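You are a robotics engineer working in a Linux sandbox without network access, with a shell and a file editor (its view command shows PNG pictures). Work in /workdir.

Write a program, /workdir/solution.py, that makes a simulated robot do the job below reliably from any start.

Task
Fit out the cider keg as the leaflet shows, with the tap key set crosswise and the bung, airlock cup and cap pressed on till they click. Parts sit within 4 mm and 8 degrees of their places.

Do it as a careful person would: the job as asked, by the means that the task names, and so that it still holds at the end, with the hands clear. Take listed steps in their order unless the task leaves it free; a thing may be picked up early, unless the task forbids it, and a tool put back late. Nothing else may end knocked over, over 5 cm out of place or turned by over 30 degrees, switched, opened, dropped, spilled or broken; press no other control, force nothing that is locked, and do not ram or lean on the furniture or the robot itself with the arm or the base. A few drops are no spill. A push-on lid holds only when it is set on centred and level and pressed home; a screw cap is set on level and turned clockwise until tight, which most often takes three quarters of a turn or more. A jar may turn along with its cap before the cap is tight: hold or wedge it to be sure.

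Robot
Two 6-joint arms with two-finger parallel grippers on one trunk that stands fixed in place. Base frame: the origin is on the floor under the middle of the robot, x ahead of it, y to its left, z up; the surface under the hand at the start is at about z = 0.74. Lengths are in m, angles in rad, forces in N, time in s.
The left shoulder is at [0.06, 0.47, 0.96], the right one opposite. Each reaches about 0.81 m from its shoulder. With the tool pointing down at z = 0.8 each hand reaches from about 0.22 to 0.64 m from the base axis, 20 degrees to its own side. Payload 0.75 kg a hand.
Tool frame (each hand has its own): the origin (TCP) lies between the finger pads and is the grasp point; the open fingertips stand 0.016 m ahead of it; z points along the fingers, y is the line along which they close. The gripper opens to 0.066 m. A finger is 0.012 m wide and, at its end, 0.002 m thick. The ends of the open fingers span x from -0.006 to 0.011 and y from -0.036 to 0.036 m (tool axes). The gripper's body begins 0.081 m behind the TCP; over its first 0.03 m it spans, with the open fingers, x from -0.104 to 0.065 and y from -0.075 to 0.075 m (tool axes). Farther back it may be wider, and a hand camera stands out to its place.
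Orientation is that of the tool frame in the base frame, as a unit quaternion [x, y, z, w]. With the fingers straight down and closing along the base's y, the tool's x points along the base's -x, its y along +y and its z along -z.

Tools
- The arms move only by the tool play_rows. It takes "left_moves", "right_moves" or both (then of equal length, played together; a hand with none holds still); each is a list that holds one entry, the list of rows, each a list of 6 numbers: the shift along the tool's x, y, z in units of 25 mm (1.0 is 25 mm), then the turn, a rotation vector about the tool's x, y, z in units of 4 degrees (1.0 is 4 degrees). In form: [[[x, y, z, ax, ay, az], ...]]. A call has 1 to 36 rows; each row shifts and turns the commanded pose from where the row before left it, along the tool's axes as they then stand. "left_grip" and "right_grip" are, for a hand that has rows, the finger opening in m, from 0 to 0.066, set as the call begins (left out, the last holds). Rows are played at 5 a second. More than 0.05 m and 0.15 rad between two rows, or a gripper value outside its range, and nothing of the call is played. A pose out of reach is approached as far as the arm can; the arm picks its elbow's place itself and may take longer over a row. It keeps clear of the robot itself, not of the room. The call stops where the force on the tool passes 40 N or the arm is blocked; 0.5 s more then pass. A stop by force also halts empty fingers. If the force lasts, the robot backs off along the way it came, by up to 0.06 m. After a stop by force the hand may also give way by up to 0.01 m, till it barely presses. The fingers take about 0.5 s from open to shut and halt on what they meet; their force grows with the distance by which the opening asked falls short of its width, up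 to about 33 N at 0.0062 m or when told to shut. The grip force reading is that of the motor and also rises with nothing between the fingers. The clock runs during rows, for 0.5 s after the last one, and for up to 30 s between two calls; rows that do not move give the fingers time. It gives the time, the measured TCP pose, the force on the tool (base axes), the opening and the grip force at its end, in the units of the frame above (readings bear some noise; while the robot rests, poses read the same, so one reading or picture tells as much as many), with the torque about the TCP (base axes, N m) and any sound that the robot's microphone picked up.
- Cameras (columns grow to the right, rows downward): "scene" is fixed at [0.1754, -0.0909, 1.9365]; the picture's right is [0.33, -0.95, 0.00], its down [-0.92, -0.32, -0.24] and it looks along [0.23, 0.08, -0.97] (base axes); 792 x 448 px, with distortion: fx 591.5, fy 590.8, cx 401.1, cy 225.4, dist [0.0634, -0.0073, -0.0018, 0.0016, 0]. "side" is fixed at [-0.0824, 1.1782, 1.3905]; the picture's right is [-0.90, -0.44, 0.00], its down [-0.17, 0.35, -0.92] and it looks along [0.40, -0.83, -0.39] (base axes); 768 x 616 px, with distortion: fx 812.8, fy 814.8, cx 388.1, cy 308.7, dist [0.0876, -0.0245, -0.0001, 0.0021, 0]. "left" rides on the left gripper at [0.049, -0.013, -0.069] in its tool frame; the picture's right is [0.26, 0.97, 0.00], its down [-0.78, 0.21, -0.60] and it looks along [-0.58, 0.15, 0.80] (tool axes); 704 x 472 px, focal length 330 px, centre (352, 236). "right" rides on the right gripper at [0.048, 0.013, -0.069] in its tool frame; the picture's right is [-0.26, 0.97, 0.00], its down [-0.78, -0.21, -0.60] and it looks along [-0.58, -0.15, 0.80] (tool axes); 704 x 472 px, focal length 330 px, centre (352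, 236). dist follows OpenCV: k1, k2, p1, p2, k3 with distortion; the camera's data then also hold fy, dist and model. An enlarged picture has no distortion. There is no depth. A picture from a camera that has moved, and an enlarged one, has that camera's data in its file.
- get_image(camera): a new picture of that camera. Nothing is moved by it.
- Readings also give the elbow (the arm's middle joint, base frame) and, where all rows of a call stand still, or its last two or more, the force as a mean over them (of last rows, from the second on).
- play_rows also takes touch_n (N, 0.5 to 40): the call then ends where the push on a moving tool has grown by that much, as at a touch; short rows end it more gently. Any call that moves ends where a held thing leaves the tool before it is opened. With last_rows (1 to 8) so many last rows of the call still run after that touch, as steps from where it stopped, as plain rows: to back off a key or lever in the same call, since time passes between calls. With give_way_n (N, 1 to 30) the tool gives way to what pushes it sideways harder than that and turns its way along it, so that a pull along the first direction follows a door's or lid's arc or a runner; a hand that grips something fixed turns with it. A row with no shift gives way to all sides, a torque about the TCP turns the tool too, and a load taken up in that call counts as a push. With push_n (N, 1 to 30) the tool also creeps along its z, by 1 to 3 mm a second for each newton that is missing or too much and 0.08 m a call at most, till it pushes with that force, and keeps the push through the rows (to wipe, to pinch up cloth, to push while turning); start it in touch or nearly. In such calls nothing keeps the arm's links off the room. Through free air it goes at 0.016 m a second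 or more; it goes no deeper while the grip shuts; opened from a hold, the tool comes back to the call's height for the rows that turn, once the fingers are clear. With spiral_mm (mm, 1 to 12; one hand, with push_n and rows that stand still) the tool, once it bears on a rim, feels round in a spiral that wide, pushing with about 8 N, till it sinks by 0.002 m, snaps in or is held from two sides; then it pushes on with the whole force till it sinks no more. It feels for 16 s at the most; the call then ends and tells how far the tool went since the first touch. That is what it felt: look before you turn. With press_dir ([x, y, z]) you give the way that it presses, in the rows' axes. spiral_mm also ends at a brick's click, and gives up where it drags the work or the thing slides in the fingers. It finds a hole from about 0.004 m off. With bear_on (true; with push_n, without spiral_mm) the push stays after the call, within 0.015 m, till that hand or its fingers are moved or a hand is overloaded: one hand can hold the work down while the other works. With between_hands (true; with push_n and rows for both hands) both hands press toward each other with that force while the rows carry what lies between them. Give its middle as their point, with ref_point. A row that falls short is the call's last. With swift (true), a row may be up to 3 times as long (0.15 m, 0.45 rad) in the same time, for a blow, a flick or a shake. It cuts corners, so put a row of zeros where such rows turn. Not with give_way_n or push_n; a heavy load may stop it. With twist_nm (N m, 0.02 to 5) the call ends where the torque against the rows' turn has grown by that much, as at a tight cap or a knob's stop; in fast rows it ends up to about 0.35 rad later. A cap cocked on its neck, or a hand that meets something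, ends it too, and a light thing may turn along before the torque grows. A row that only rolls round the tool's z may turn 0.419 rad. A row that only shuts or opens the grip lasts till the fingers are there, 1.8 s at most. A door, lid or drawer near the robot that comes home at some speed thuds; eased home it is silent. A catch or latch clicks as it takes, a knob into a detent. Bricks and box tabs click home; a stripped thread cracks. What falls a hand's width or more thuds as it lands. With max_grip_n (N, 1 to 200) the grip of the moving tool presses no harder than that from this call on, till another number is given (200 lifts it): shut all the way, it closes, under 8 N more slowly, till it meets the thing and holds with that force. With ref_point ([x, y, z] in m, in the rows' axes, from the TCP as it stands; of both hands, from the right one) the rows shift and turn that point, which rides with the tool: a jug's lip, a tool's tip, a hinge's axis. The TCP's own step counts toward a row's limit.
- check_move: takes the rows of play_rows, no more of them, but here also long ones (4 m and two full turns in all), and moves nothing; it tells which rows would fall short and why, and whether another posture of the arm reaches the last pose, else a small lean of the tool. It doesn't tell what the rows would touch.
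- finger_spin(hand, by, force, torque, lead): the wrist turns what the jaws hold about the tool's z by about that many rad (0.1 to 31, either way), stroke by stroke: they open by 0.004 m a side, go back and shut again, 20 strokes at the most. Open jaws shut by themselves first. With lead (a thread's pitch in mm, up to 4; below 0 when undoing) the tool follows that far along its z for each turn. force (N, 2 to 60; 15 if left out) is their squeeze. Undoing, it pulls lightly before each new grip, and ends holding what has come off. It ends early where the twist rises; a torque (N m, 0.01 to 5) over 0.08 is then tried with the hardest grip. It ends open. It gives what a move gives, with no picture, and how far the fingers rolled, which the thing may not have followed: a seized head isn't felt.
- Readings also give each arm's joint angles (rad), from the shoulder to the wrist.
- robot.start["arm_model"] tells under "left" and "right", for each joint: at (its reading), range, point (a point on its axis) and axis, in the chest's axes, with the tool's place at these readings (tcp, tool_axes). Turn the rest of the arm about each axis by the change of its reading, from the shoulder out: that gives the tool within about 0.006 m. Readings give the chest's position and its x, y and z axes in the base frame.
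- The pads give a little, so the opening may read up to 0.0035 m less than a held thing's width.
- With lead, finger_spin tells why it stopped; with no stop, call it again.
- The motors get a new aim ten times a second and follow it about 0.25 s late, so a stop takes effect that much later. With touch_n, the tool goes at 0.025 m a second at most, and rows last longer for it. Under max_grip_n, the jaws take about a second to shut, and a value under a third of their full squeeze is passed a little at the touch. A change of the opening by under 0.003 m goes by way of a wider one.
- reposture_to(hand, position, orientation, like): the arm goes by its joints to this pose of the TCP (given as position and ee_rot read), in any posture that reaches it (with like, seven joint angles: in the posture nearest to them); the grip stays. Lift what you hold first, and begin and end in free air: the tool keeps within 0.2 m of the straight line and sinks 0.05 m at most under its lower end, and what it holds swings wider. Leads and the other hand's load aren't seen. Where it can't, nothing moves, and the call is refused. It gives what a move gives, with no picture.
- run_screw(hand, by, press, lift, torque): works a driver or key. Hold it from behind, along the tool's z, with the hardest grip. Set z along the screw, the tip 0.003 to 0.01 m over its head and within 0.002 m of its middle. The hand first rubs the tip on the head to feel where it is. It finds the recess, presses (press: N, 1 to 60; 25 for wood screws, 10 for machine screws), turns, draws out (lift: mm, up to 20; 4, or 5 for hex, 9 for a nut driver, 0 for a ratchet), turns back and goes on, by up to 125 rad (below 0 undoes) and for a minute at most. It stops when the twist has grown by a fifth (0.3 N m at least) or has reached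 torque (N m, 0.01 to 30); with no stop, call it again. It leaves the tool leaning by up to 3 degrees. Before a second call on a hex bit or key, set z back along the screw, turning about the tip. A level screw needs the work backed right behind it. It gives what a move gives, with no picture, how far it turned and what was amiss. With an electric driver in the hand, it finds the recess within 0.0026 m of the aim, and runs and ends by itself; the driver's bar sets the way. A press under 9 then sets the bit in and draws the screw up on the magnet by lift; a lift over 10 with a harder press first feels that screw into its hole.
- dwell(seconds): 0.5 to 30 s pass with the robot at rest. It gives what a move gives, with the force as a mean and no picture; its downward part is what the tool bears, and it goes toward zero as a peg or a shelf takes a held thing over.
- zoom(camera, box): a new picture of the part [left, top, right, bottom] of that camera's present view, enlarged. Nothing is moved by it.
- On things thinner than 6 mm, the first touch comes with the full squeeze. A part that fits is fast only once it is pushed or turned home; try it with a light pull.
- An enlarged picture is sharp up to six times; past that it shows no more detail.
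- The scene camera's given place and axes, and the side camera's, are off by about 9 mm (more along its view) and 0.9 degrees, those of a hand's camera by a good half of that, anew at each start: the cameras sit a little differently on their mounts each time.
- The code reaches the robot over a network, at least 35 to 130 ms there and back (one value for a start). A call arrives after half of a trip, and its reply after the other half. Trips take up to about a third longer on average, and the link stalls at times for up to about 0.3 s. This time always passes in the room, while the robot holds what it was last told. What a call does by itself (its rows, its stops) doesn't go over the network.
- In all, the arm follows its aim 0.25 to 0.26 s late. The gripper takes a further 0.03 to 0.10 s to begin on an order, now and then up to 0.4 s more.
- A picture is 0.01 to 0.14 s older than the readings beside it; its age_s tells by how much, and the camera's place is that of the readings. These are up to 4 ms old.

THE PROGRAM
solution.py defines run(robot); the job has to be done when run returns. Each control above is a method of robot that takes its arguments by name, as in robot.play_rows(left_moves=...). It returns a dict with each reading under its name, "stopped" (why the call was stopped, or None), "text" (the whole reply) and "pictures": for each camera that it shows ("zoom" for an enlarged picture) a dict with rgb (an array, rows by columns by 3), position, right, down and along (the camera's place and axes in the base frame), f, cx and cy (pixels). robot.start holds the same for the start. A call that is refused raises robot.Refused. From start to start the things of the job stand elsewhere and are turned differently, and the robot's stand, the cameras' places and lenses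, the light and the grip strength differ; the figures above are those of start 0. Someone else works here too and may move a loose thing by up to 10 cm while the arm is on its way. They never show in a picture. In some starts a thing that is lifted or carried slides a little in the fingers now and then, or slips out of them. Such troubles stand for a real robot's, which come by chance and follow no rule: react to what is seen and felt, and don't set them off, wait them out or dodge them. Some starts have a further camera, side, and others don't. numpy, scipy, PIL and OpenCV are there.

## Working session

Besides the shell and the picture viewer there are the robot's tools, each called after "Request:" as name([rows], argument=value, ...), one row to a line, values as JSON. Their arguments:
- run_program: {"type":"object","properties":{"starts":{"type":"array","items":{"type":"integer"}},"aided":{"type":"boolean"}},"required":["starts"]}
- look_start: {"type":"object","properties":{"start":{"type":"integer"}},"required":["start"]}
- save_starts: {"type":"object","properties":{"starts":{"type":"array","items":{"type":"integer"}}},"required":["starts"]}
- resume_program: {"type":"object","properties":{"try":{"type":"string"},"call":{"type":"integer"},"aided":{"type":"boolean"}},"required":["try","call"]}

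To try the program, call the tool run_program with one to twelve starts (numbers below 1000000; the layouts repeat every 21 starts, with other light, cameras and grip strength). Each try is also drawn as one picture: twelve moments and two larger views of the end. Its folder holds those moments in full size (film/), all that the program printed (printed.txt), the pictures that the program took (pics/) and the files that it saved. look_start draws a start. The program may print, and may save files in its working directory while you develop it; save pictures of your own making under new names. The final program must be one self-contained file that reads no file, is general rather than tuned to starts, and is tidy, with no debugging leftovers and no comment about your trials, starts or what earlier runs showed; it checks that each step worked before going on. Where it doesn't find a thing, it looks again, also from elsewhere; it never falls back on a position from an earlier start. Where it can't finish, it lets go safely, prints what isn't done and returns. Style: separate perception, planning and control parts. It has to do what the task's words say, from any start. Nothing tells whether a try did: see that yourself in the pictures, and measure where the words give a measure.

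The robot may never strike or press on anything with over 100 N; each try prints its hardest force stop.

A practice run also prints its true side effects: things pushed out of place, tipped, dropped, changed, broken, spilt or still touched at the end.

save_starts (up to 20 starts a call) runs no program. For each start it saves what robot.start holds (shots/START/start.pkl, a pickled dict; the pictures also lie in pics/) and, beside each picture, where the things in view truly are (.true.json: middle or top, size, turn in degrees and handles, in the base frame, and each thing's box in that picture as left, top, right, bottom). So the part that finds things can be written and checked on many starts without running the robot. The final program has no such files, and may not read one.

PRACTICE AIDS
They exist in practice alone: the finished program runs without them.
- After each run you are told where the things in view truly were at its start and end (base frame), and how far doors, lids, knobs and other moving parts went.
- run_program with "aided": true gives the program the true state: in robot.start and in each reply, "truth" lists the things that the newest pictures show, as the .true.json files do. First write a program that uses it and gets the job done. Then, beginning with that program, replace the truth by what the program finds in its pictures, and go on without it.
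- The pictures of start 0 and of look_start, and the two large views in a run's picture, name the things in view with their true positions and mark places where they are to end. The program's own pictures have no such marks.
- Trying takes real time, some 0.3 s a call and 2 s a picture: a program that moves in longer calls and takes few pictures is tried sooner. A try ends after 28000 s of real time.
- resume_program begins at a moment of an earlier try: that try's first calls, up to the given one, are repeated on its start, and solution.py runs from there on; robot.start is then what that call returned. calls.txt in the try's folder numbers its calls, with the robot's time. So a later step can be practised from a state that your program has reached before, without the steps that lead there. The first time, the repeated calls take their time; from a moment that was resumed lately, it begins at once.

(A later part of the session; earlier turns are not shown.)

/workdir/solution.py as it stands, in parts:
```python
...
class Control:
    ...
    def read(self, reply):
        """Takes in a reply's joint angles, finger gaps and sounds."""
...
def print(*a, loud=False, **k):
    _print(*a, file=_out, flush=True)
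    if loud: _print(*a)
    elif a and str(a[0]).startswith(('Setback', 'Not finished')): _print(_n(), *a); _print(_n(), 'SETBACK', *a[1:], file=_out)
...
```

View /tmp/o.png

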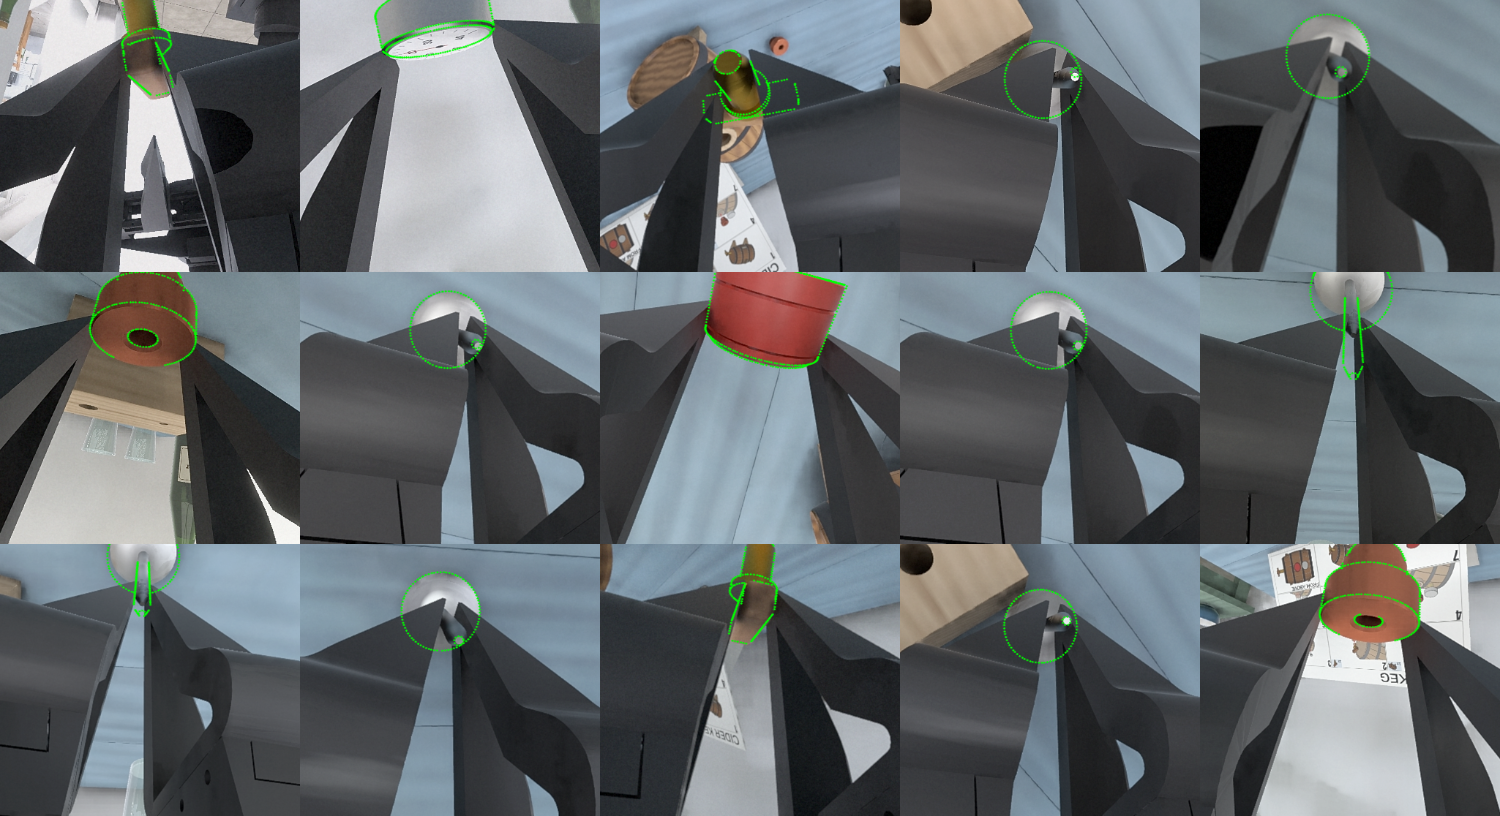

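```bash
cd /workdir && cat dev/build.sh && dev/build.sh final && python -c "import ast;ast.parse(open('solution.py').read());print('ok')" && wc -l solution.py && awk 'length>120' solution.py | wc -l && grep -n -i -E "trace|pickle|open\(|truth|debug|start [0-9]|trial" solution.py | head -20; ls runs | tail -15
```

```text
#!/bin/bash
# build.sh [final]
cd /workdir
if [ "$1" = final ]; then cat src/*.py > solution.py; else cat src/*.py dev/trace.py $@ > solution.py; fi
python -m py_compile solution.py && wc -l solution.py
2495 solution.py
ok
2495 solution.py
0
1675:                across = np.trace(doubt) - way @ doubt @ way
065_start291
065_start292
066_start286
066_start290
066_start293
066_start294
066_start295
066_start296
066_start297
066_start298
066_start299
066_start300
066_start301
066_start302
068_start290
```

```bash
cd /workdir && cp solution.py /tmp/final_069.py && cp -r src /tmp/src_069 && diff /tmp/final_063.py solution.py
```

```text
990a991
>     mismatches: for each arm, equations for the shift between its camera's given place and its joints' readings.
998a1000
>         self.mismatches = {side: 0.2 * np.eye(6, 7) for side in SIDES}
1017,1019c1019
<             joints = self.arms_as_read[camera].joints(view.frame @ inverse(self.mounts[camera]))
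<             if np.abs(joints - self.belief.joints[camera]).max() < 0.05:
<                 self.belief.joints[camera] = joints
---
>             self.refine_joints(camera, view.frame @ inverse(self.mounts[camera]))
1022a1023,1035
>     def refine_joints(self, side, tool):
>         """Takes the joints from the tool's pose as a picture gives it, which is finer and newer than their readings.
> 
>         The two differ by a shift that is fixed partly in the tool's axes and partly in the room's.
>         """
>         arm, read = self.arms_as_read[side], self.belief.joints[side]
>         terms = np.c_[tool[:3, :3], np.eye(3)]
>         equations = np.vstack([self.mismatches[side], np.c_[terms, (tool - arm.tool(read))[:3, 3]]])
>         shift = terms @ np.linalg.lstsq(equations[:, :6], equations[:, 6], rcond=None)[0]
>         joints = arm.joints(shifted(tool, -shift))
>         if np.abs(joints - read).max() < 0.05:
>             self.belief.joints[side], self.mismatches[side] = joints, equations
> 
1051c1064
<     def measure(self, view, name):
---
>     def measure(self, view, name, least=0):
1056c1069
<         if fit.score < (least_score(name) - 0.04 if loose else max(least_score(name), 0.41)):
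---
>         if fit.score < max(least, least_score(name) - 0.04 if loose else max(least_score(name), 0.41)):
1104,1105c1117,1121
<         """Measures a part in a hand or in its seat, searching wider if it has shifted. False if it isn't seen."""
<         view, covariance = self.view(side), self.belief.covariance.copy()
---
>         """Measures a part in a hand or in its seat, searching wider if it has shifted. False if it isn't seen.
> 
>         A weak fit counts only if no good one is to be had farther off.
>         """
>         view, covariance = self.view(side), self.belief.covariance
1107c1123,1124
<         for share in (0, 1, 4):
---
>         for least, share in itertools.product((1.35 * least_score(name), 0), (0, 1, 5)):
>             self.belief.covariance = covariance.copy()
1109c1126
<             if self.measure(view, name):
---
>             if self.measure(view, name, least):
2070c2087,2090
<         """Measures a thing with a hand's camera on the way to it. A clear one may only show from above."""
---
>         """Measures a thing with a hand's camera on the way to it.
> 
>         A clear one may only show from above, and one in the other hand may have slid in its fingers.
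>         """
2073c2093,2095
<             if self.sight.check(side, name) is False and not (SHAPES[name].clear and self.sight.check("scene", name)):
---
>             if not (self.sight.check(side, name) is not False
>                     or SHAPES[name].clear and self.sight.check("scene", name)
>                     or self.belief.parent[name] in SIDES and self.sight.track(side, name)):
```

Request:
run_program(starts=[303,304,305,306,307,308,309,310,311,312,313,314])

```text
start 303: the program ran to its end; ended at 581 s after 420 calls; force stops 0; side effects: none; picture: runs/069_start303/film.png
truly, at the start (base frame, m): oak keg middle [0.577, 0.142, 0.831], turned 2.0 degrees; tap key middle [0.53, 0.333, 0.811], turned -117.0 degrees; dial thermometer middle [0.359, 0.506, 0.778], turned 151.0 degrees; airlock bell middle [0.501, -0.039, 0.763], turned 63.0 degrees; bored bung middle [0.355, 0.013, 0.755], turned 81.0 degrees; airlock cup middle [0.428, -0.029, 0.779], turned 54.0 degrees; airlock cap middle [0.435, -0.299, 0.753], turned 154.0 degrees; low fitting block middle [0.54, -0.2, 0.754], turned -90.0 degrees
truly, at the end (base frame, m): oak keg middle [0.574, 0.117, 0.831], turned 28.0 degrees; tap key middle [0.675, 0.172, 0.815], turned 119.0 degrees; dial thermometer middle [0.505, 0.08, 0.901], turned 48.0 degrees; airlock bell middle [0.55, 0.104, 0.973], turned 1.0 degrees; bored bung middle [0.55, 0.104, 0.918], turned 90.0 degrees; airlock cup middle [0.55, 0.104, 0.951], turned 53.0 degrees; airlock cap middle [0.55, 0.104, 0.99], turned -117.0 degrees

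start 304: the program ran to its end; ended at 514 s after 384 calls; force stops 0; side effects: none; picture: runs/069_start304/film.png
truly, at the start (base frame, m): oak keg middle [0.563, -0.198, 0.831], turned 111.0 degrees; tap key middle [0.636, 0.114, 0.811], turned -54.0 degrees; dial thermometer middle [0.34, 0.253, 0.778], turned -49.0 degrees; airlock bell middle [0.281, -0.212, 0.763], turned -13.0 degrees; bored bung middle [0.337, 0.148, 0.755], turned 55.0 degrees; airlock cup middle [0.376, -0.217, 0.779], turned 63.0 degrees; airlock cap middle [0.299, -0.331, 0.753], turned -130.0 degrees
truly, at the end (base frame, m): oak keg middle [0.55, -0.112, 0.831], turned 110.0 degrees; tap key middle [0.511, -0.004, 0.815], turned -159.0 degrees; dial thermometer middle [0.577, -0.186, 0.901], turned -100.0 degrees; airlock bell middle [0.559, -0.138, 0.973], turned -114.0 degrees; bored bung middle [0.559, -0.138, 0.918], turned -45.0 degrees; airlock cup middle [0.559, -0.138, 0.951], turned 112.0 degrees; airlock cap middle [0.559, -0.138, 0.99], turned 149.0 degrees
Setback: the keg is not where it was

start 305: the program ran to its end; ended at 643 s after 478 calls; force stops 0; side effects: none; picture: runs/069_start305/film.png
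truly, at the start (base frame, m): oak keg middle [0.526, 0.03, 0.831], turned -3.0 degrees; tap key middle [0.617, 0.168, 0.811], turned -90.0 degrees; dial thermometer middle [0.581, 0.508, 0.778], turned 136.0 degrees; airlock bell middle [0.395, -0.352, 0.763], turned -71.0 degrees; bored bung middle [0.392, 0.164, 0.755], turned -124.0 degrees; airlock cup middle [0.44, -0.11, 0.779], turned -145.0 degrees; airlock cap middle [0.283, -0.284, 0.753], turned 48.0 degrees; low fitting block middle [0.54, -0.2, 0.754], turned -90.0 degrees; tall fitting block middle [0.617, 0.201, 0.776], turned -90.0 degrees
truly, at the end (base frame, m): oak keg middle [0.52, 0.015, 0.831], turned -19.0 degrees; tap key middle [0.629, -0.022, 0.815], turned -111.0 degrees; dial thermometer middle [0.446, 0.041, 0.901], turned 106.0 degrees; airlock bell middle [0.493, 0.025, 0.973], turned 62.0 degrees; bored bung middle [0.494, 0.024, 0.918], turned -63.0 degrees; airlock cup middle [0.494, 0.024, 0.951], turned 157.0 degrees; airlock cap middle [0.494, 0.024, 0.99], turned -30.0 degrees

start 306: the program ran to its end; ended at 540 s after 393 calls; force stops 0; side effects: none; picture: runs/069_start306/film.png
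truly, at the start (base frame, m): oak keg middle [0.529, -0.047, 0.831], turned 176.0 degrees; tap key middle [0.497, 0.138, 0.811], turned -72.0 degrees; dial thermometer middle [0.409, 0.157, 0.778], turned -127.0 degrees; airlock bell middle [0.371, -0.309, 0.763], turned -158.0 degrees; bored bung middle [0.584, 0.328, 0.755], turned 140.0 degrees; airlock cup middle [0.363, -0.389, 0.779], turned -100.0 degrees; airlock cap middle [0.564, -0.388, 0.753], turned 165.0 degrees; tall fitting block middle [0.488, 0.169, 0.776], turned -72.0 degrees
truly, at the end (base frame, m): oak keg middle [0.529, -0.047, 0.831], turned 176.0 degrees; tap key middle [0.415, -0.038, 0.815], turned -95.0 degrees; dial thermometer middle [0.608, -0.053, 0.901], turned -27.0 degrees; airlock bell middle [0.556, -0.048, 0.973], turned 109.0 degrees; bored bung middle [0.556, -0.049, 0.918], turned 154.0 degrees; airlock cup middle [0.556, -0.049, 0.951], turned -175.0 degrees; airlock cap middle [0.556, -0.049, 0.99], turned 150.0 degrees

start 307: the program ran to its end; ended at 570 s after 405 calls; force stops 0; side effects: none; picture: runs/069_start307/film.png
truly, at the start (base frame, m): oak keg middle [0.587, -0.047, 0.831], turned -87.0 degrees; tap key middle [0.633, 0.181, 0.811], turned -91.0 degrees; dial thermometer middle [0.43, 0.421, 0.778], turned -91.0 degrees; airlock bell middle [0.455, -0.353, 0.763], turned -5.0 degrees; bored bung middle [0.313, 0.032, 0.755], turned 154.0 degrees; airlock cup middle [0.466, -0.068, 0.779], turned -3.0 degrees; airlock cap middle [0.45, -0.225, 0.753], turned 49.0 degrees; tall fitting block middle [0.634, 0.214, 0.776], turned -91.0 degrees
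truly, at the end (base frame, m): oak keg middle [0.587, -0.047, 0.831], turned -87.0 degrees; tap key middle [0.593, -0.161, 0.815], turned -177.0 degrees; dial thermometer middle [0.583, 0.033, 0.901], turned -42.0 degrees; airlock bell middle [0.585, -0.018, 0.973], turned 123.0 degrees; bored bung middle [0.585, -0.019, 0.918], turned 98.0 degrees; airlock cup middle [0.585, -0.019, 0.951], turned 47.0 degrees; airlock cap middle [0.585, -0.02, 0.99], turned -8.0 degrees

start 308: the program ran to its end; ended at 473 s after 378 calls; force stops 0; side effects: none; picture: runs/069_start308/film.png
truly, at the start (base frame, m): oak keg middle [0.414, 0.181, 0.831], turned -1.0 degrees; tap key middle [0.549, 0.379, 0.811], turned -88.0 degrees; dial thermometer middle [0.656, 0.432, 0.752], turned -162.0 degrees; airlock bell middle [0.651, 0.083, 0.763], turned 36.0 degrees; bored bung middle [0.439, 0.416, 0.755], turned 33.0 degrees; airlock cup middle [0.343, 0.003, 0.779], turned -136.0 degrees; airlock cap middle [0.451, -0.181, 0.753], turned -69.0 degrees
truly, at the end (base frame, m): oak keg middle [0.414, 0.181, 0.831], turned -1.0 degrees; tap key middle [0.529, 0.179, 0.815], turned 90.0 degrees; dial thermometer middle [0.335, 0.182, 0.901], turned 18.0 degrees; airlock bell middle [0.388, 0.182, 0.973], turned 55.0 degrees; bored bung middle [0.387, 0.182, 0.918], turned -43.0 degrees; airlock cup middle [0.387, 0.182, 0.951], turned -168.0 degrees; airlock cap middle [0.387, 0.182, 0.99], turned -100.0 degrees
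Setback: the bung is not where it was

start 309: the program ran to its end; ended at 598 s after 438 calls; force stops 0; side effects: none; picture: runs/069_start309/film.png
truly, at the start (base frame, m): oak keg middle [0.559, -0.077, 0.831], turned -86.0 degrees; tap key middle [0.659, 0.202, 0.811], turned -87.0 degrees; dial thermometer middle [0.537, 0.411, 0.778], turned -67.0 degrees; airlock bell middle [0.477, -0.415, 0.763], turned 63.0 degrees; bored bung middle [0.512, 0.114, 0.755], turned 107.0 degrees; airlock cup middle [0.404, -0.064, 0.779], turned -95.0 degrees; airlock cap middle [0.484, -0.322, 0.753], turned -92.0 degrees
truly, at the end (base frame, m): oak keg middle [0.559, -0.077, 0.831], turned -86.0 degrees; tap key middle [0.568, -0.191, 0.815], turned -177.0 degrees; dial thermometer middle [0.554, 0.003, 0.901], turned -32.0 degrees; airlock bell middle [0.557, -0.049, 0.973], turned -163.0 degrees; bored bung middle [0.558, -0.049, 0.918], turned 39.0 degrees; airlock cup middle [0.558, -0.049, 0.951], turned -41.0 degrees; airlock cap middle [0.557, -0.049, 0.99], turned 11.0 degrees
Setback: the thermometer is not where it was

start 310: the program ran to its end; ended at 537 s after 409 calls; force stops 0; side effects: none; picture: runs/069_start310/film.png
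truly, at the start (base frame, m): oak keg middle [0.504, -0.028, 0.831], turned 19.0 degrees; tap key middle [0.649, 0.212, 0.811], turned -129.0 degrees; dial thermometer middle [0.412, 0.325, 0.778], turned -157.0 degrees; airlock bell middle [0.335, -0.342, 0.763], turned 86.0 degrees; bored bung middle [0.481, 0.152, 0.755], turned 161.0 degrees; airlock cup middle [0.446, -0.225, 0.779], turned 14.0 degrees; airlock cap middle [0.513, -0.336, 0.753], turned 125.0 degrees; tall fitting block middle [0.67, 0.238, 0.776], turned -129.0 degrees
truly, at the end (base frame, m): oak keg middle [0.504, -0.028, 0.831], turned 19.0 degrees; tap key middle [0.612, 0.01, 0.815], turned 108.0 degrees; dial thermometer middle [0.429, -0.054, 0.901], turned -55.0 degrees; airlock bell middle [0.478, -0.037, 0.973], turned -175.0 degrees; bored bung middle [0.478, -0.037, 0.918], turned -121.0 degrees; airlock cup middle [0.478, -0.037, 0.951], turned -27.0 degrees; airlock cap middle [0.478, -0.037, 0.99], turned -145.0 degrees
Setback: the bung is not where it was

start 311: the program ran to its end; ended at 579 s after 398 calls; force stops 0; side effects: none; picture: runs/069_start311/film.png
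truly, at the start (base frame, m): oak keg middle [0.553, -0.054, 0.831], turned -102.0 degrees; tap key middle [0.602, 0.168, 0.811], turned -104.0 degrees; dial thermometer middle [0.548, 0.364, 0.778], turned -24.0 degrees; airlock bell middle [0.4, -0.085, 0.763], turned -156.0 degrees; bored bung middle [0.363, 0.164, 0.755], turned 159.0 degrees; airlock cup middle [0.324, -0.34, 0.779], turned 164.0 degrees; airlock cap middle [0.302, -0.199, 0.753], turned -76.0 degrees; tall fitting block middle [0.61, 0.2, 0.776], turned -104.0 degrees; low fitting block middle [0.54, -0.25, 0.754], turned -90.0 degrees
truly, at the end (base frame, m): oak keg middle [0.552, -0.054, 0.831], turned -103.0 degrees; tap key middle [0.527, -0.166, 0.815], turned -12.0 degrees; dial thermometer middle [0.57, 0.023, 0.901], turned -116.0 degrees; airlock bell middle [0.558, -0.028, 0.973], turned -109.0 degrees; bored bung middle [0.558, -0.028, 0.918], turned 136.0 degrees; airlock cup middle [0.558, -0.028, 0.951], turned -96.0 degrees; airlock cap middle [0.559, -0.027, 0.99], turned 167.0 degrees

start 312: the program ran to its end; ended at 479 s after 382 calls; force stops 0; side effects: none; picture: runs/069_start312/film.png
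truly, at the start (base frame, m): oak keg middle [0.473, 0.039, 0.831], turned 24.0 degrees; tap key middle [0.487, 0.299, 0.811], turned -120.0 degrees; dial thermometer middle [0.572, 0.368, 0.79], turned -20.0 degrees; airlock bell middle [0.367, -0.12, 0.763], turned 30.0 degrees; bored bung middle [0.676, 0.158, 0.755], turned 66.0 degrees; airlock cup middle [0.382, -0.177, 0.779], turned -10.0 degrees; airlock cap middle [0.51, -0.284, 0.753], turned 0.0 degrees; tall fitting block middle [0.503, 0.328, 0.776], turned -120.0 degrees; low fitting block middle [0.54, -0.2, 0.754], turned -90.0 degrees
truly, at the end (base frame, m): oak keg middle [0.473, 0.039, 0.831], turned 24.0 degrees; tap key middle [0.578, 0.085, 0.815], turned -66.0 degrees; dial thermometer middle [0.401, 0.007, 0.901], turned -104.0 degrees; airlock bell middle [0.448, 0.028, 0.973], turned -47.0 degrees; bored bung middle [0.448, 0.028, 0.918], turned 109.0 degrees; airlock cup middle [0.448, 0.028, 0.951], turned -97.0 degrees; airlock cap middle [0.449, 0.028, 0.99], turned -36.0 degrees

start 313: the program ran to its end; ended at 605 s after 425 calls; force stops 0; side effects: none; picture: runs/069_start313/film.png
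truly, at the start (base frame, m): oak keg middle [0.503, 0.04, 0.831], turned -13.0 degrees; tap key middle [0.576, 0.255, 0.811], turned -67.0 degrees; dial thermometer middle [0.7, 0.395, 0.778], turned -25.0 degrees; airlock bell middle [0.595, -0.326, 0.763], turned -19.0 degrees; bored bung middle [0.455, 0.212, 0.755], turned 16.0 degrees; airlock cup middle [0.641, -0.112, 0.779], turned -137.0 degrees; airlock cap middle [0.525, -0.328, 0.753], turned 72.0 degrees; tall fitting block middle [0.563, 0.286, 0.776], turned -67.0 degrees; low fitting block middle [0.54, -0.2, 0.754], turned -90.0 degrees
truly, at the end (base frame, m): oak keg middle [0.482, 0.109, 0.831], turned 8.0 degrees; tap key middle [0.596, 0.125, 0.815], turned -82.0 degrees; dial thermometer middle [0.404, 0.099, 0.901], turned 99.0 degrees; airlock bell middle [0.454, 0.107, 0.973], turned 79.0 degrees; bored bung middle [0.455, 0.106, 0.918], turned 73.0 degrees; airlock cup middle [0.455, 0.106, 0.951], turned -148.0 degrees; airlock cap middle [0.455, 0.105, 0.99], turned 48.0 degrees
Setback: the keg is not where it was

start 314: the program ran to its end; ended at 487 s after 387 calls; force stops 0; side effects: none; picture: runs/069_start314/film.png
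truly, at the start (base frame, m): oak keg middle [0.323, -0.066, 0.831], turned 99.0 degrees; tap key middle [0.573, 0.155, 0.811], turned -104.0 degrees; dial thermometer middle [0.476, 0.46, 0.778], turned 50.0 degrees; airlock bell middle [0.459, -0.416, 0.763], turned -95.0 degrees; bored bung middle [0.447, 0.214, 0.755], turned 170.0 degrees; airlock cup middle [0.474, 0.094, 0.779], turned -160.0 degrees; airlock cap middle [0.568, -0.033, 0.753], turned 132.0 degrees
truly, at the end (base frame, m): oak keg middle [0.323, -0.066, 0.831], turned 99.0 degrees; tap key middle [0.305, 0.048, 0.815], turned -171.0 degrees; dial thermometer middle [0.335, -0.144, 0.901], turned 150.0 degrees; airlock bell middle [0.325, -0.093, 0.973], turned 25.0 degrees; bored bung middle [0.328, -0.093, 0.918], turned 77.0 degrees; airlock cup middle [0.328, -0.093, 0.951], turned 130.0 degrees; airlock cap middle [0.328, -0.093, 0.99], turned 148.0 degrees
Setback: the cap is not where it was
```

```bash
cd /workdir && ls runs/069_start314 runs/069_start314/film | head -40; cat runs/069_start314/printed.txt; for d in runs/069_start*; do echo "== $d"; cat $d/printed.txt; done
```

```text
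runs/069_start314:
calls.txt
film
film.png
pics
printed.txt
solution.py

runs/069_start314/film:
00_0s.png
01_29s.png
02_60s.png
03_77s.png
04_102s.png
05_131s.png
06_166s.png
07_215s.png
08_270s.png
09_322s.png
10_403s.png
11_487s.png
Setback: the cap is not where it was
== runs/069_start303
== runs/069_start304
Setback: the keg is not where it was
== runs/069_start305
== runs/069_start306
== runs/069_start307
== runs/069_start308
Setback: the bung is not where it was
== runs/069_start309
Setback: the thermometer is not where it was
== runs/069_start310
Setback: the bung is not where it was
== runs/069_start311
== runs/069_start312
== runs/069_start313
Setback: the keg is not where it was
== runs/069_start314
Setback: the cap is not where it was
```

View /workdir/runs/069_start314/film.png

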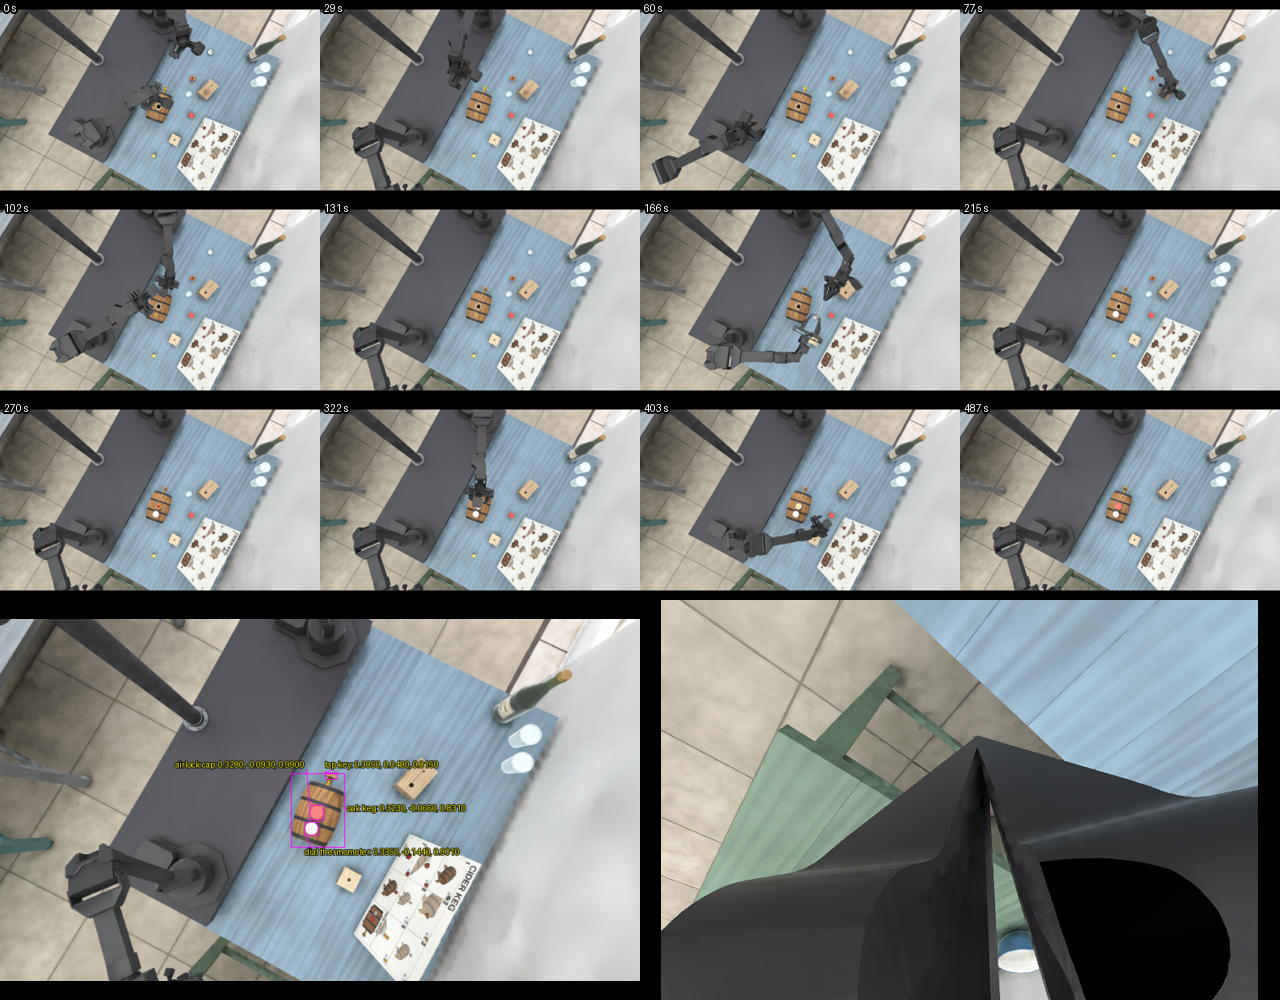

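```bash
cd /workdir && cat src/b_shapes.py
```

```text
def barrel_radius(x):
    return 75.8 - 13.8 * (x / 100) ** 2


def socket(radius, bore, bottom, top, x):
    """An upright tube with a chamfered mouth, x along the keg."""
    profile = [(0, bottom), (radius, bottom), (radius, top), (bore + 1.5, top), (bore, top - 1.5),
               (bore, bottom + 2), (0, bottom + 2)]
    return Lathe(profile, [(radius, bottom), (radius, top), (bore, top - 1.5)], pose([x * MM, 0, 0]))


def lengthwise(height):
    return pose(height * MM * UP, rot_about(1, np.pi / 2))


def hole_rim(radius, height, x=0):
    return Lathe([(0, height - 1), (radius, height - 1), (radius, height), (0, height)], [(radius, height)],
                 pose([x * MM, 0, 0]))


# The parts, in the order in which the leaflet has them fitted.
PARTS = ["key", "thermometer", "bung", "cup", "bell", "cap"]

# The keg's origin is on the table under the bunghole, with x toward the tap. A part's origin
# is at its lower end as fitted, with z upward.
SHAPES = {
    "keg": Shape(
        Lathe([(0, -94), (57, -94), (57, -100), *((barrel_radius(x), x) for x in range(-100, 101, 20)),
               (57, 100), (57, 94), (0, 94)],
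              [(barrel_radius(x) + 0.6, end * x) for x in (27.8, 40, 83.6, 97.8) for end in (1, -1)],
              lengthwise(95.8)),
        Lathe([(0, 160), (21.9, 160), (21.9, 179.1), (13.2, 179.1), (13.2, 165), (0, 165)],
              [(21.9, 179.1), (13.2, 179.1)]),
        socket(8.8, 3.35, 160, 183, -51.8),
        socket(12, 7.3, 50.2, 77, 141.7),
        Lathe([(0, 29), (5.5, 29), (7, 51), (0, 51)], frame=pose([141.7 * MM, 0, 0])),
        Lathe([(0, 94), (8.2, 94), (8.2, 132), (0, 132)], frame=lengthwise(62.9)),
        *(Hull([(end * x, side * y, z) for x in (55.5, 72) for y, z in ((76.4, 0), (76.4, 15), (50, 50))
                for side in (1, -1)]) for end in (1, -1))),
    "tall block": Shape(box((-65, 65), (-40, 40), (0, 72), drawn=True)),
    "low block": Shape(box((-35, 35), (-35, 35), (0, 28), drawn=True), hole_rim(5.3, 28)),
    "key": Shape(
        Lathe([(0, 0), (4.3, 0), (7, 4.7), (7, 25.2), (10.4, 25.2), (10.4, 29.2), (4.3, 34), (0, 34)],
              [(4.3, 0), (10.4, 25.2), (10.4, 29.2)]),
        box((-22, 22), (-6, 6), (34, 46), drawn=True, rounding=2.2)),
    "thermometer": Shape(Lathe([(0, 0), (1.2, 0), (3, 6), (3, 60), (20, 64), (20, 75), (19, 76), (0, 76)],
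                               [(1.2, 0), (20, 64), (20, 75), (19, 76)])),
    "bung": Shape(Lathe([(5.2, 0), (11.2, 0), (13, 5), (13, 17), (18, 17), (18, 29.2), (17.2, 30), (6.7, 30),
                         (5.2, 28.5)], [(11.2, 0), (18, 17), (18, 29.2), (5.2, 28.5)])),
    "cup": Shape(Lathe([(0, 0), (3.4, 0), (4.9, 3), (4.9, 23), (18, 26), (18, 72), (15.5, 72), (15.5, 29), (4.9, 29),
                        (4.9, 75), (3.1, 79), (0, 79)], [(3.4, 0), (18, 26), (18, 72), (15.5, 72), (3.1, 79)]),
                 clear=True),
    "bell": Shape(Lathe([(0, 0), (11, 0), (11, 43), (9, 45), (0, 45)], [(11, 0), (9, 0), (11.2, 43), (9, 45)])),
    "cap": Shape(Lathe([(0, 0), (21, 0), (21, 25), (19, 27), (0, 27)], [(21, 0), (18.3, 0), (21, 25), (19, 27)])),
    "leaflet": Shape(Hull([(x, y, z) for y, z in ((0, 0), (151, 265), (193, 0)) for x in (-210, 210)],
                          [(0, 1), (0, 2), (1, 3), (2, 3)])),
}
STAND = Shape(box((-300, 170), (-650, 650), (700, 820)),
              *(box((-25, 145), (y - 85, y + 85), (740, 930), rounding=60) for y in (470, -470)))

# In the tool frame: the middle of the pads' grip, and the end of the shut fingers.
PAD = np.array([3.4, 0, 8]) * MM
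FINGERTIP = np.array([7, 0, 16.3]) * MM
WIDEST = 66 * MM


@functools.lru_cache(64)
def finger_ends(opening):
    """The tapered ends of both fingers in the tool frame, for an opening in mm."""
    corners = [(8.2, -0.1, 16.3), (-1.4, -0.1, 16.3), (17.1, 4.1, -26.7), (-16.7, 4.1, -26.7),
               (8.2, 2.7, 16.3), (-1.4, 2.7, 16.3), (17.1, 20.8, -26.7), (-16.7, 20.8, -26.7)]
    return Shape(*(Hull([(x, end * (opening / 2 + y), z) for x, y, z in corners], [(0, 1), (1, 3), (4, 6)])
                   for end in (1, -1)))


@functools.lru_cache(64)
def hand_shape(opening):
    """The whole hand in the tool frame, as a thing to see past and to keep clear of."""
    root = [(18, -26), (22, -38), (30, -44), (34, -52), (31, -60), (24, -81), (-24, -81), (-28, -55), (-17, -26)]
    roots = [Hull([(x, end * (opening / 2 + y), z) for x, z in root for y in (3, 22 if z > -30 else 31)])
             for end in (1, -1)]
    return Shape(*finger_ends(opening).solids, *roots, box((-35, 35), (-75, 75), (-105, -81)),
                 box((-35, 35), (-35, 35), (-220, -105)), box((-112, -35), (-24, 24), (-140, -92)),
                 box((30, 65), (-25, 25), (-100, -72)))


def beads(start, end):
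    """Balls (x, y, z, radius) that fill the tapered rod between two balls given in mm."""
    start, end = np.array(start, float), np.array(end, float)
    length, share, out = np.linalg.norm(end[:3] - start[:3]), 0.0, []
    while share < 1:
        out.append(start + share * (end - start))
        share += max(out[-1][3], 2.5) / max(length, 1e-6)
    return np.array(out + [end]) * MM


@functools.lru_cache(64)
def hand_balls(opening):
    """The hand as balls in the tool frame, for sweeping it through the room."""
    finger = np.vstack([beads((0, 1.4, 15, 1.4), (-8.5, 12.5, -27, 8.5)),
                        beads((6.8, 1.4, 15, 1.4), (9, 12.5, -27, 8.5)),
                        beads((-10, 14, -38, 11), (-14, 17, -62, 16)),
                        beads((12, 14, -38, 11), (19, 17, -55, 16))]) + [0, opening * MM / 2, 0, 0]
    return np.vstack([finger, finger * [1, -1, 1, 1],
                      beads((18, -60, -95, 19), (18, 60, -95, 19)), beads((-18, -60, -95, 19), (-18, 60, -95, 19)),
                      beads((0, 0, -120, 38), (0, 0, -200, 40)), beads((-45, 0, -110, 18), (-88, 0, -116, 31)),
                      beads((52, -10, -75, 18), (52, 10, -75, 18))])


# ======================================================================================
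# Geometry: the arms
# ======================================================================================

UPPER_ARM, FOREARM, HAND = 0.30594, 0.3, 0.1997
ELBOW_BEND = np.arctan2(0.06, 0.3)
MOVING_JOINTS = [0, 1, 3, 4, 5, 6]
LINK = Shape(box((-42, 42), (-42, 42), (-30, 330), rounding=25))
FINGERS_DOWN = np.diag([-1.0, 1.0, -1.0])


def leaning(heading, lean):
    """The tool's axes with the fingers leaning from straight down toward a heading."""
    return rot_about(2, heading) @ rot_about(1, -np.asarray(lean)) @ FINGERS_DOWN


class Kinematics:
    """One arm's geometry. Joint angles come in sets of six, one set or many."""

    def __init__(self, side, start):
        model = start["arm_model"][side]
        self.shoulder = np.array(start["chest position"]) + model["point"][1]
        self.limits = np.array(model["range"])[MOVING_JOINTS]
        self.mirror = -SIDES[side]

    def chain(self, joints):
        """The elbow, the wrist, the tool's pose and the six joint axes."""
        q = np.moveaxis(np.asarray(joints, float), -1, 0)
        waist = rot_about(2, self.mirror * q[0])
        elbow = self.shoulder + (waist @ rot_about(1, q[1] + ELBOW_BEND))[..., 2] * UPPER_ARM
        forearm = waist @ rot_about(1, q[1] + q[2]) @ rot_about(2, self.mirror * q[3])
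        wrist = elbow + forearm[..., 2] * FOREARM
        tool = forearm @ rot_about(1, q[4]) @ rot_about(2, self.mirror * q[5])
        axes = [self.mirror * waist[..., 2], waist[..., 1], waist[..., 1],
                self.mirror * forearm[..., 2], forearm[..., 1], self.mirror * tool[..., 2]]
        return elbow, wrist, pose(wrist + tool[..., 2] * HAND, tool), axes

    def tool(self, joints):
        return self.chain(joints)[2]

    def body(self, joints, opening):
        """The hand, the forearm and the upper arm as (shape, pose)."""
        elbow, wrist, tool, _ = self.chain(joints)
        return [(hand_shape(round(opening / MM)), tool), (LINK, pose(elbow, rot_between(UP, wrist - elbow))),
                (LINK, pose(self.shoulder, rot_between(UP, elbow - self.shoulder)))]

    def jacobian(self, joints):
        elbow, wrist, tool, axes = self.chain(joints)
        pivots = np.array([self.shoulder, self.shoulder, elbow, wrist, wrist, wrist])
        return np.c_[np.cross(axes, tool[:3, 3] - pivots), axes].T

    def joints(self, tool):
        """The joint angles for a tool pose; not a number where it is out of reach."""
        wrist = tool[..., :3, 3] - tool[..., :3, 2] * HAND - self.shoulder
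        heading, span = np.arctan2(wrist[..., 1], wrist[..., 0]), np.linalg.norm(wrist, axis=-1)
        with np.errstate(invalid="ignore"):
            lift = np.arccos(wrist[..., 2] / span) - np.arccos(
                (UPPER_ARM ** 2 + span ** 2 - FOREARM ** 2) / (2 * UPPER_ARM * span))
            bend = np.arccos((span ** 2 - UPPER_ARM ** 2 - FOREARM ** 2) / (2 * UPPER_ARM * FOREARM))
        rest = np.swapaxes(rot_about(2, heading) @ rot_about(1, lift + bend), -1, -2) @ tool[..., :3, :3]
        return np.stack([self.mirror * heading, lift - ELBOW_BEND, bend + ELBOW_BEND,
                         self.mirror * np.arctan2(rest[..., 1, 2], rest[..., 0, 2]),
                         np.arccos(np.clip(rest[..., 2, 2], -1, 1)),
                         self.mirror * np.arctan2(rest[..., 2, 1], -rest[..., 2, 0])], -1)

    def ease(self, joints):
        """How far the posture is from a limit, a straight elbow or wrist, or the wrist over the shoulder (rad)."""
        low = np.maximum(self.limits[:, 0], [-9, -9, ELBOW_BEND + 0.25, -9, 0.2, -9])
        out = UPPER_ARM * np.sin(joints[..., 1] + ELBOW_BEND) + FOREARM * np.sin(joints[..., 1] + joints[..., 2])
        margin = np.minimum(joints - low, self.limits[:, 1] - joints).min(-1)
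        return np.nan_to_num(np.minimum(margin, out / 0.1 - 0.5), nan=-1.0)
```

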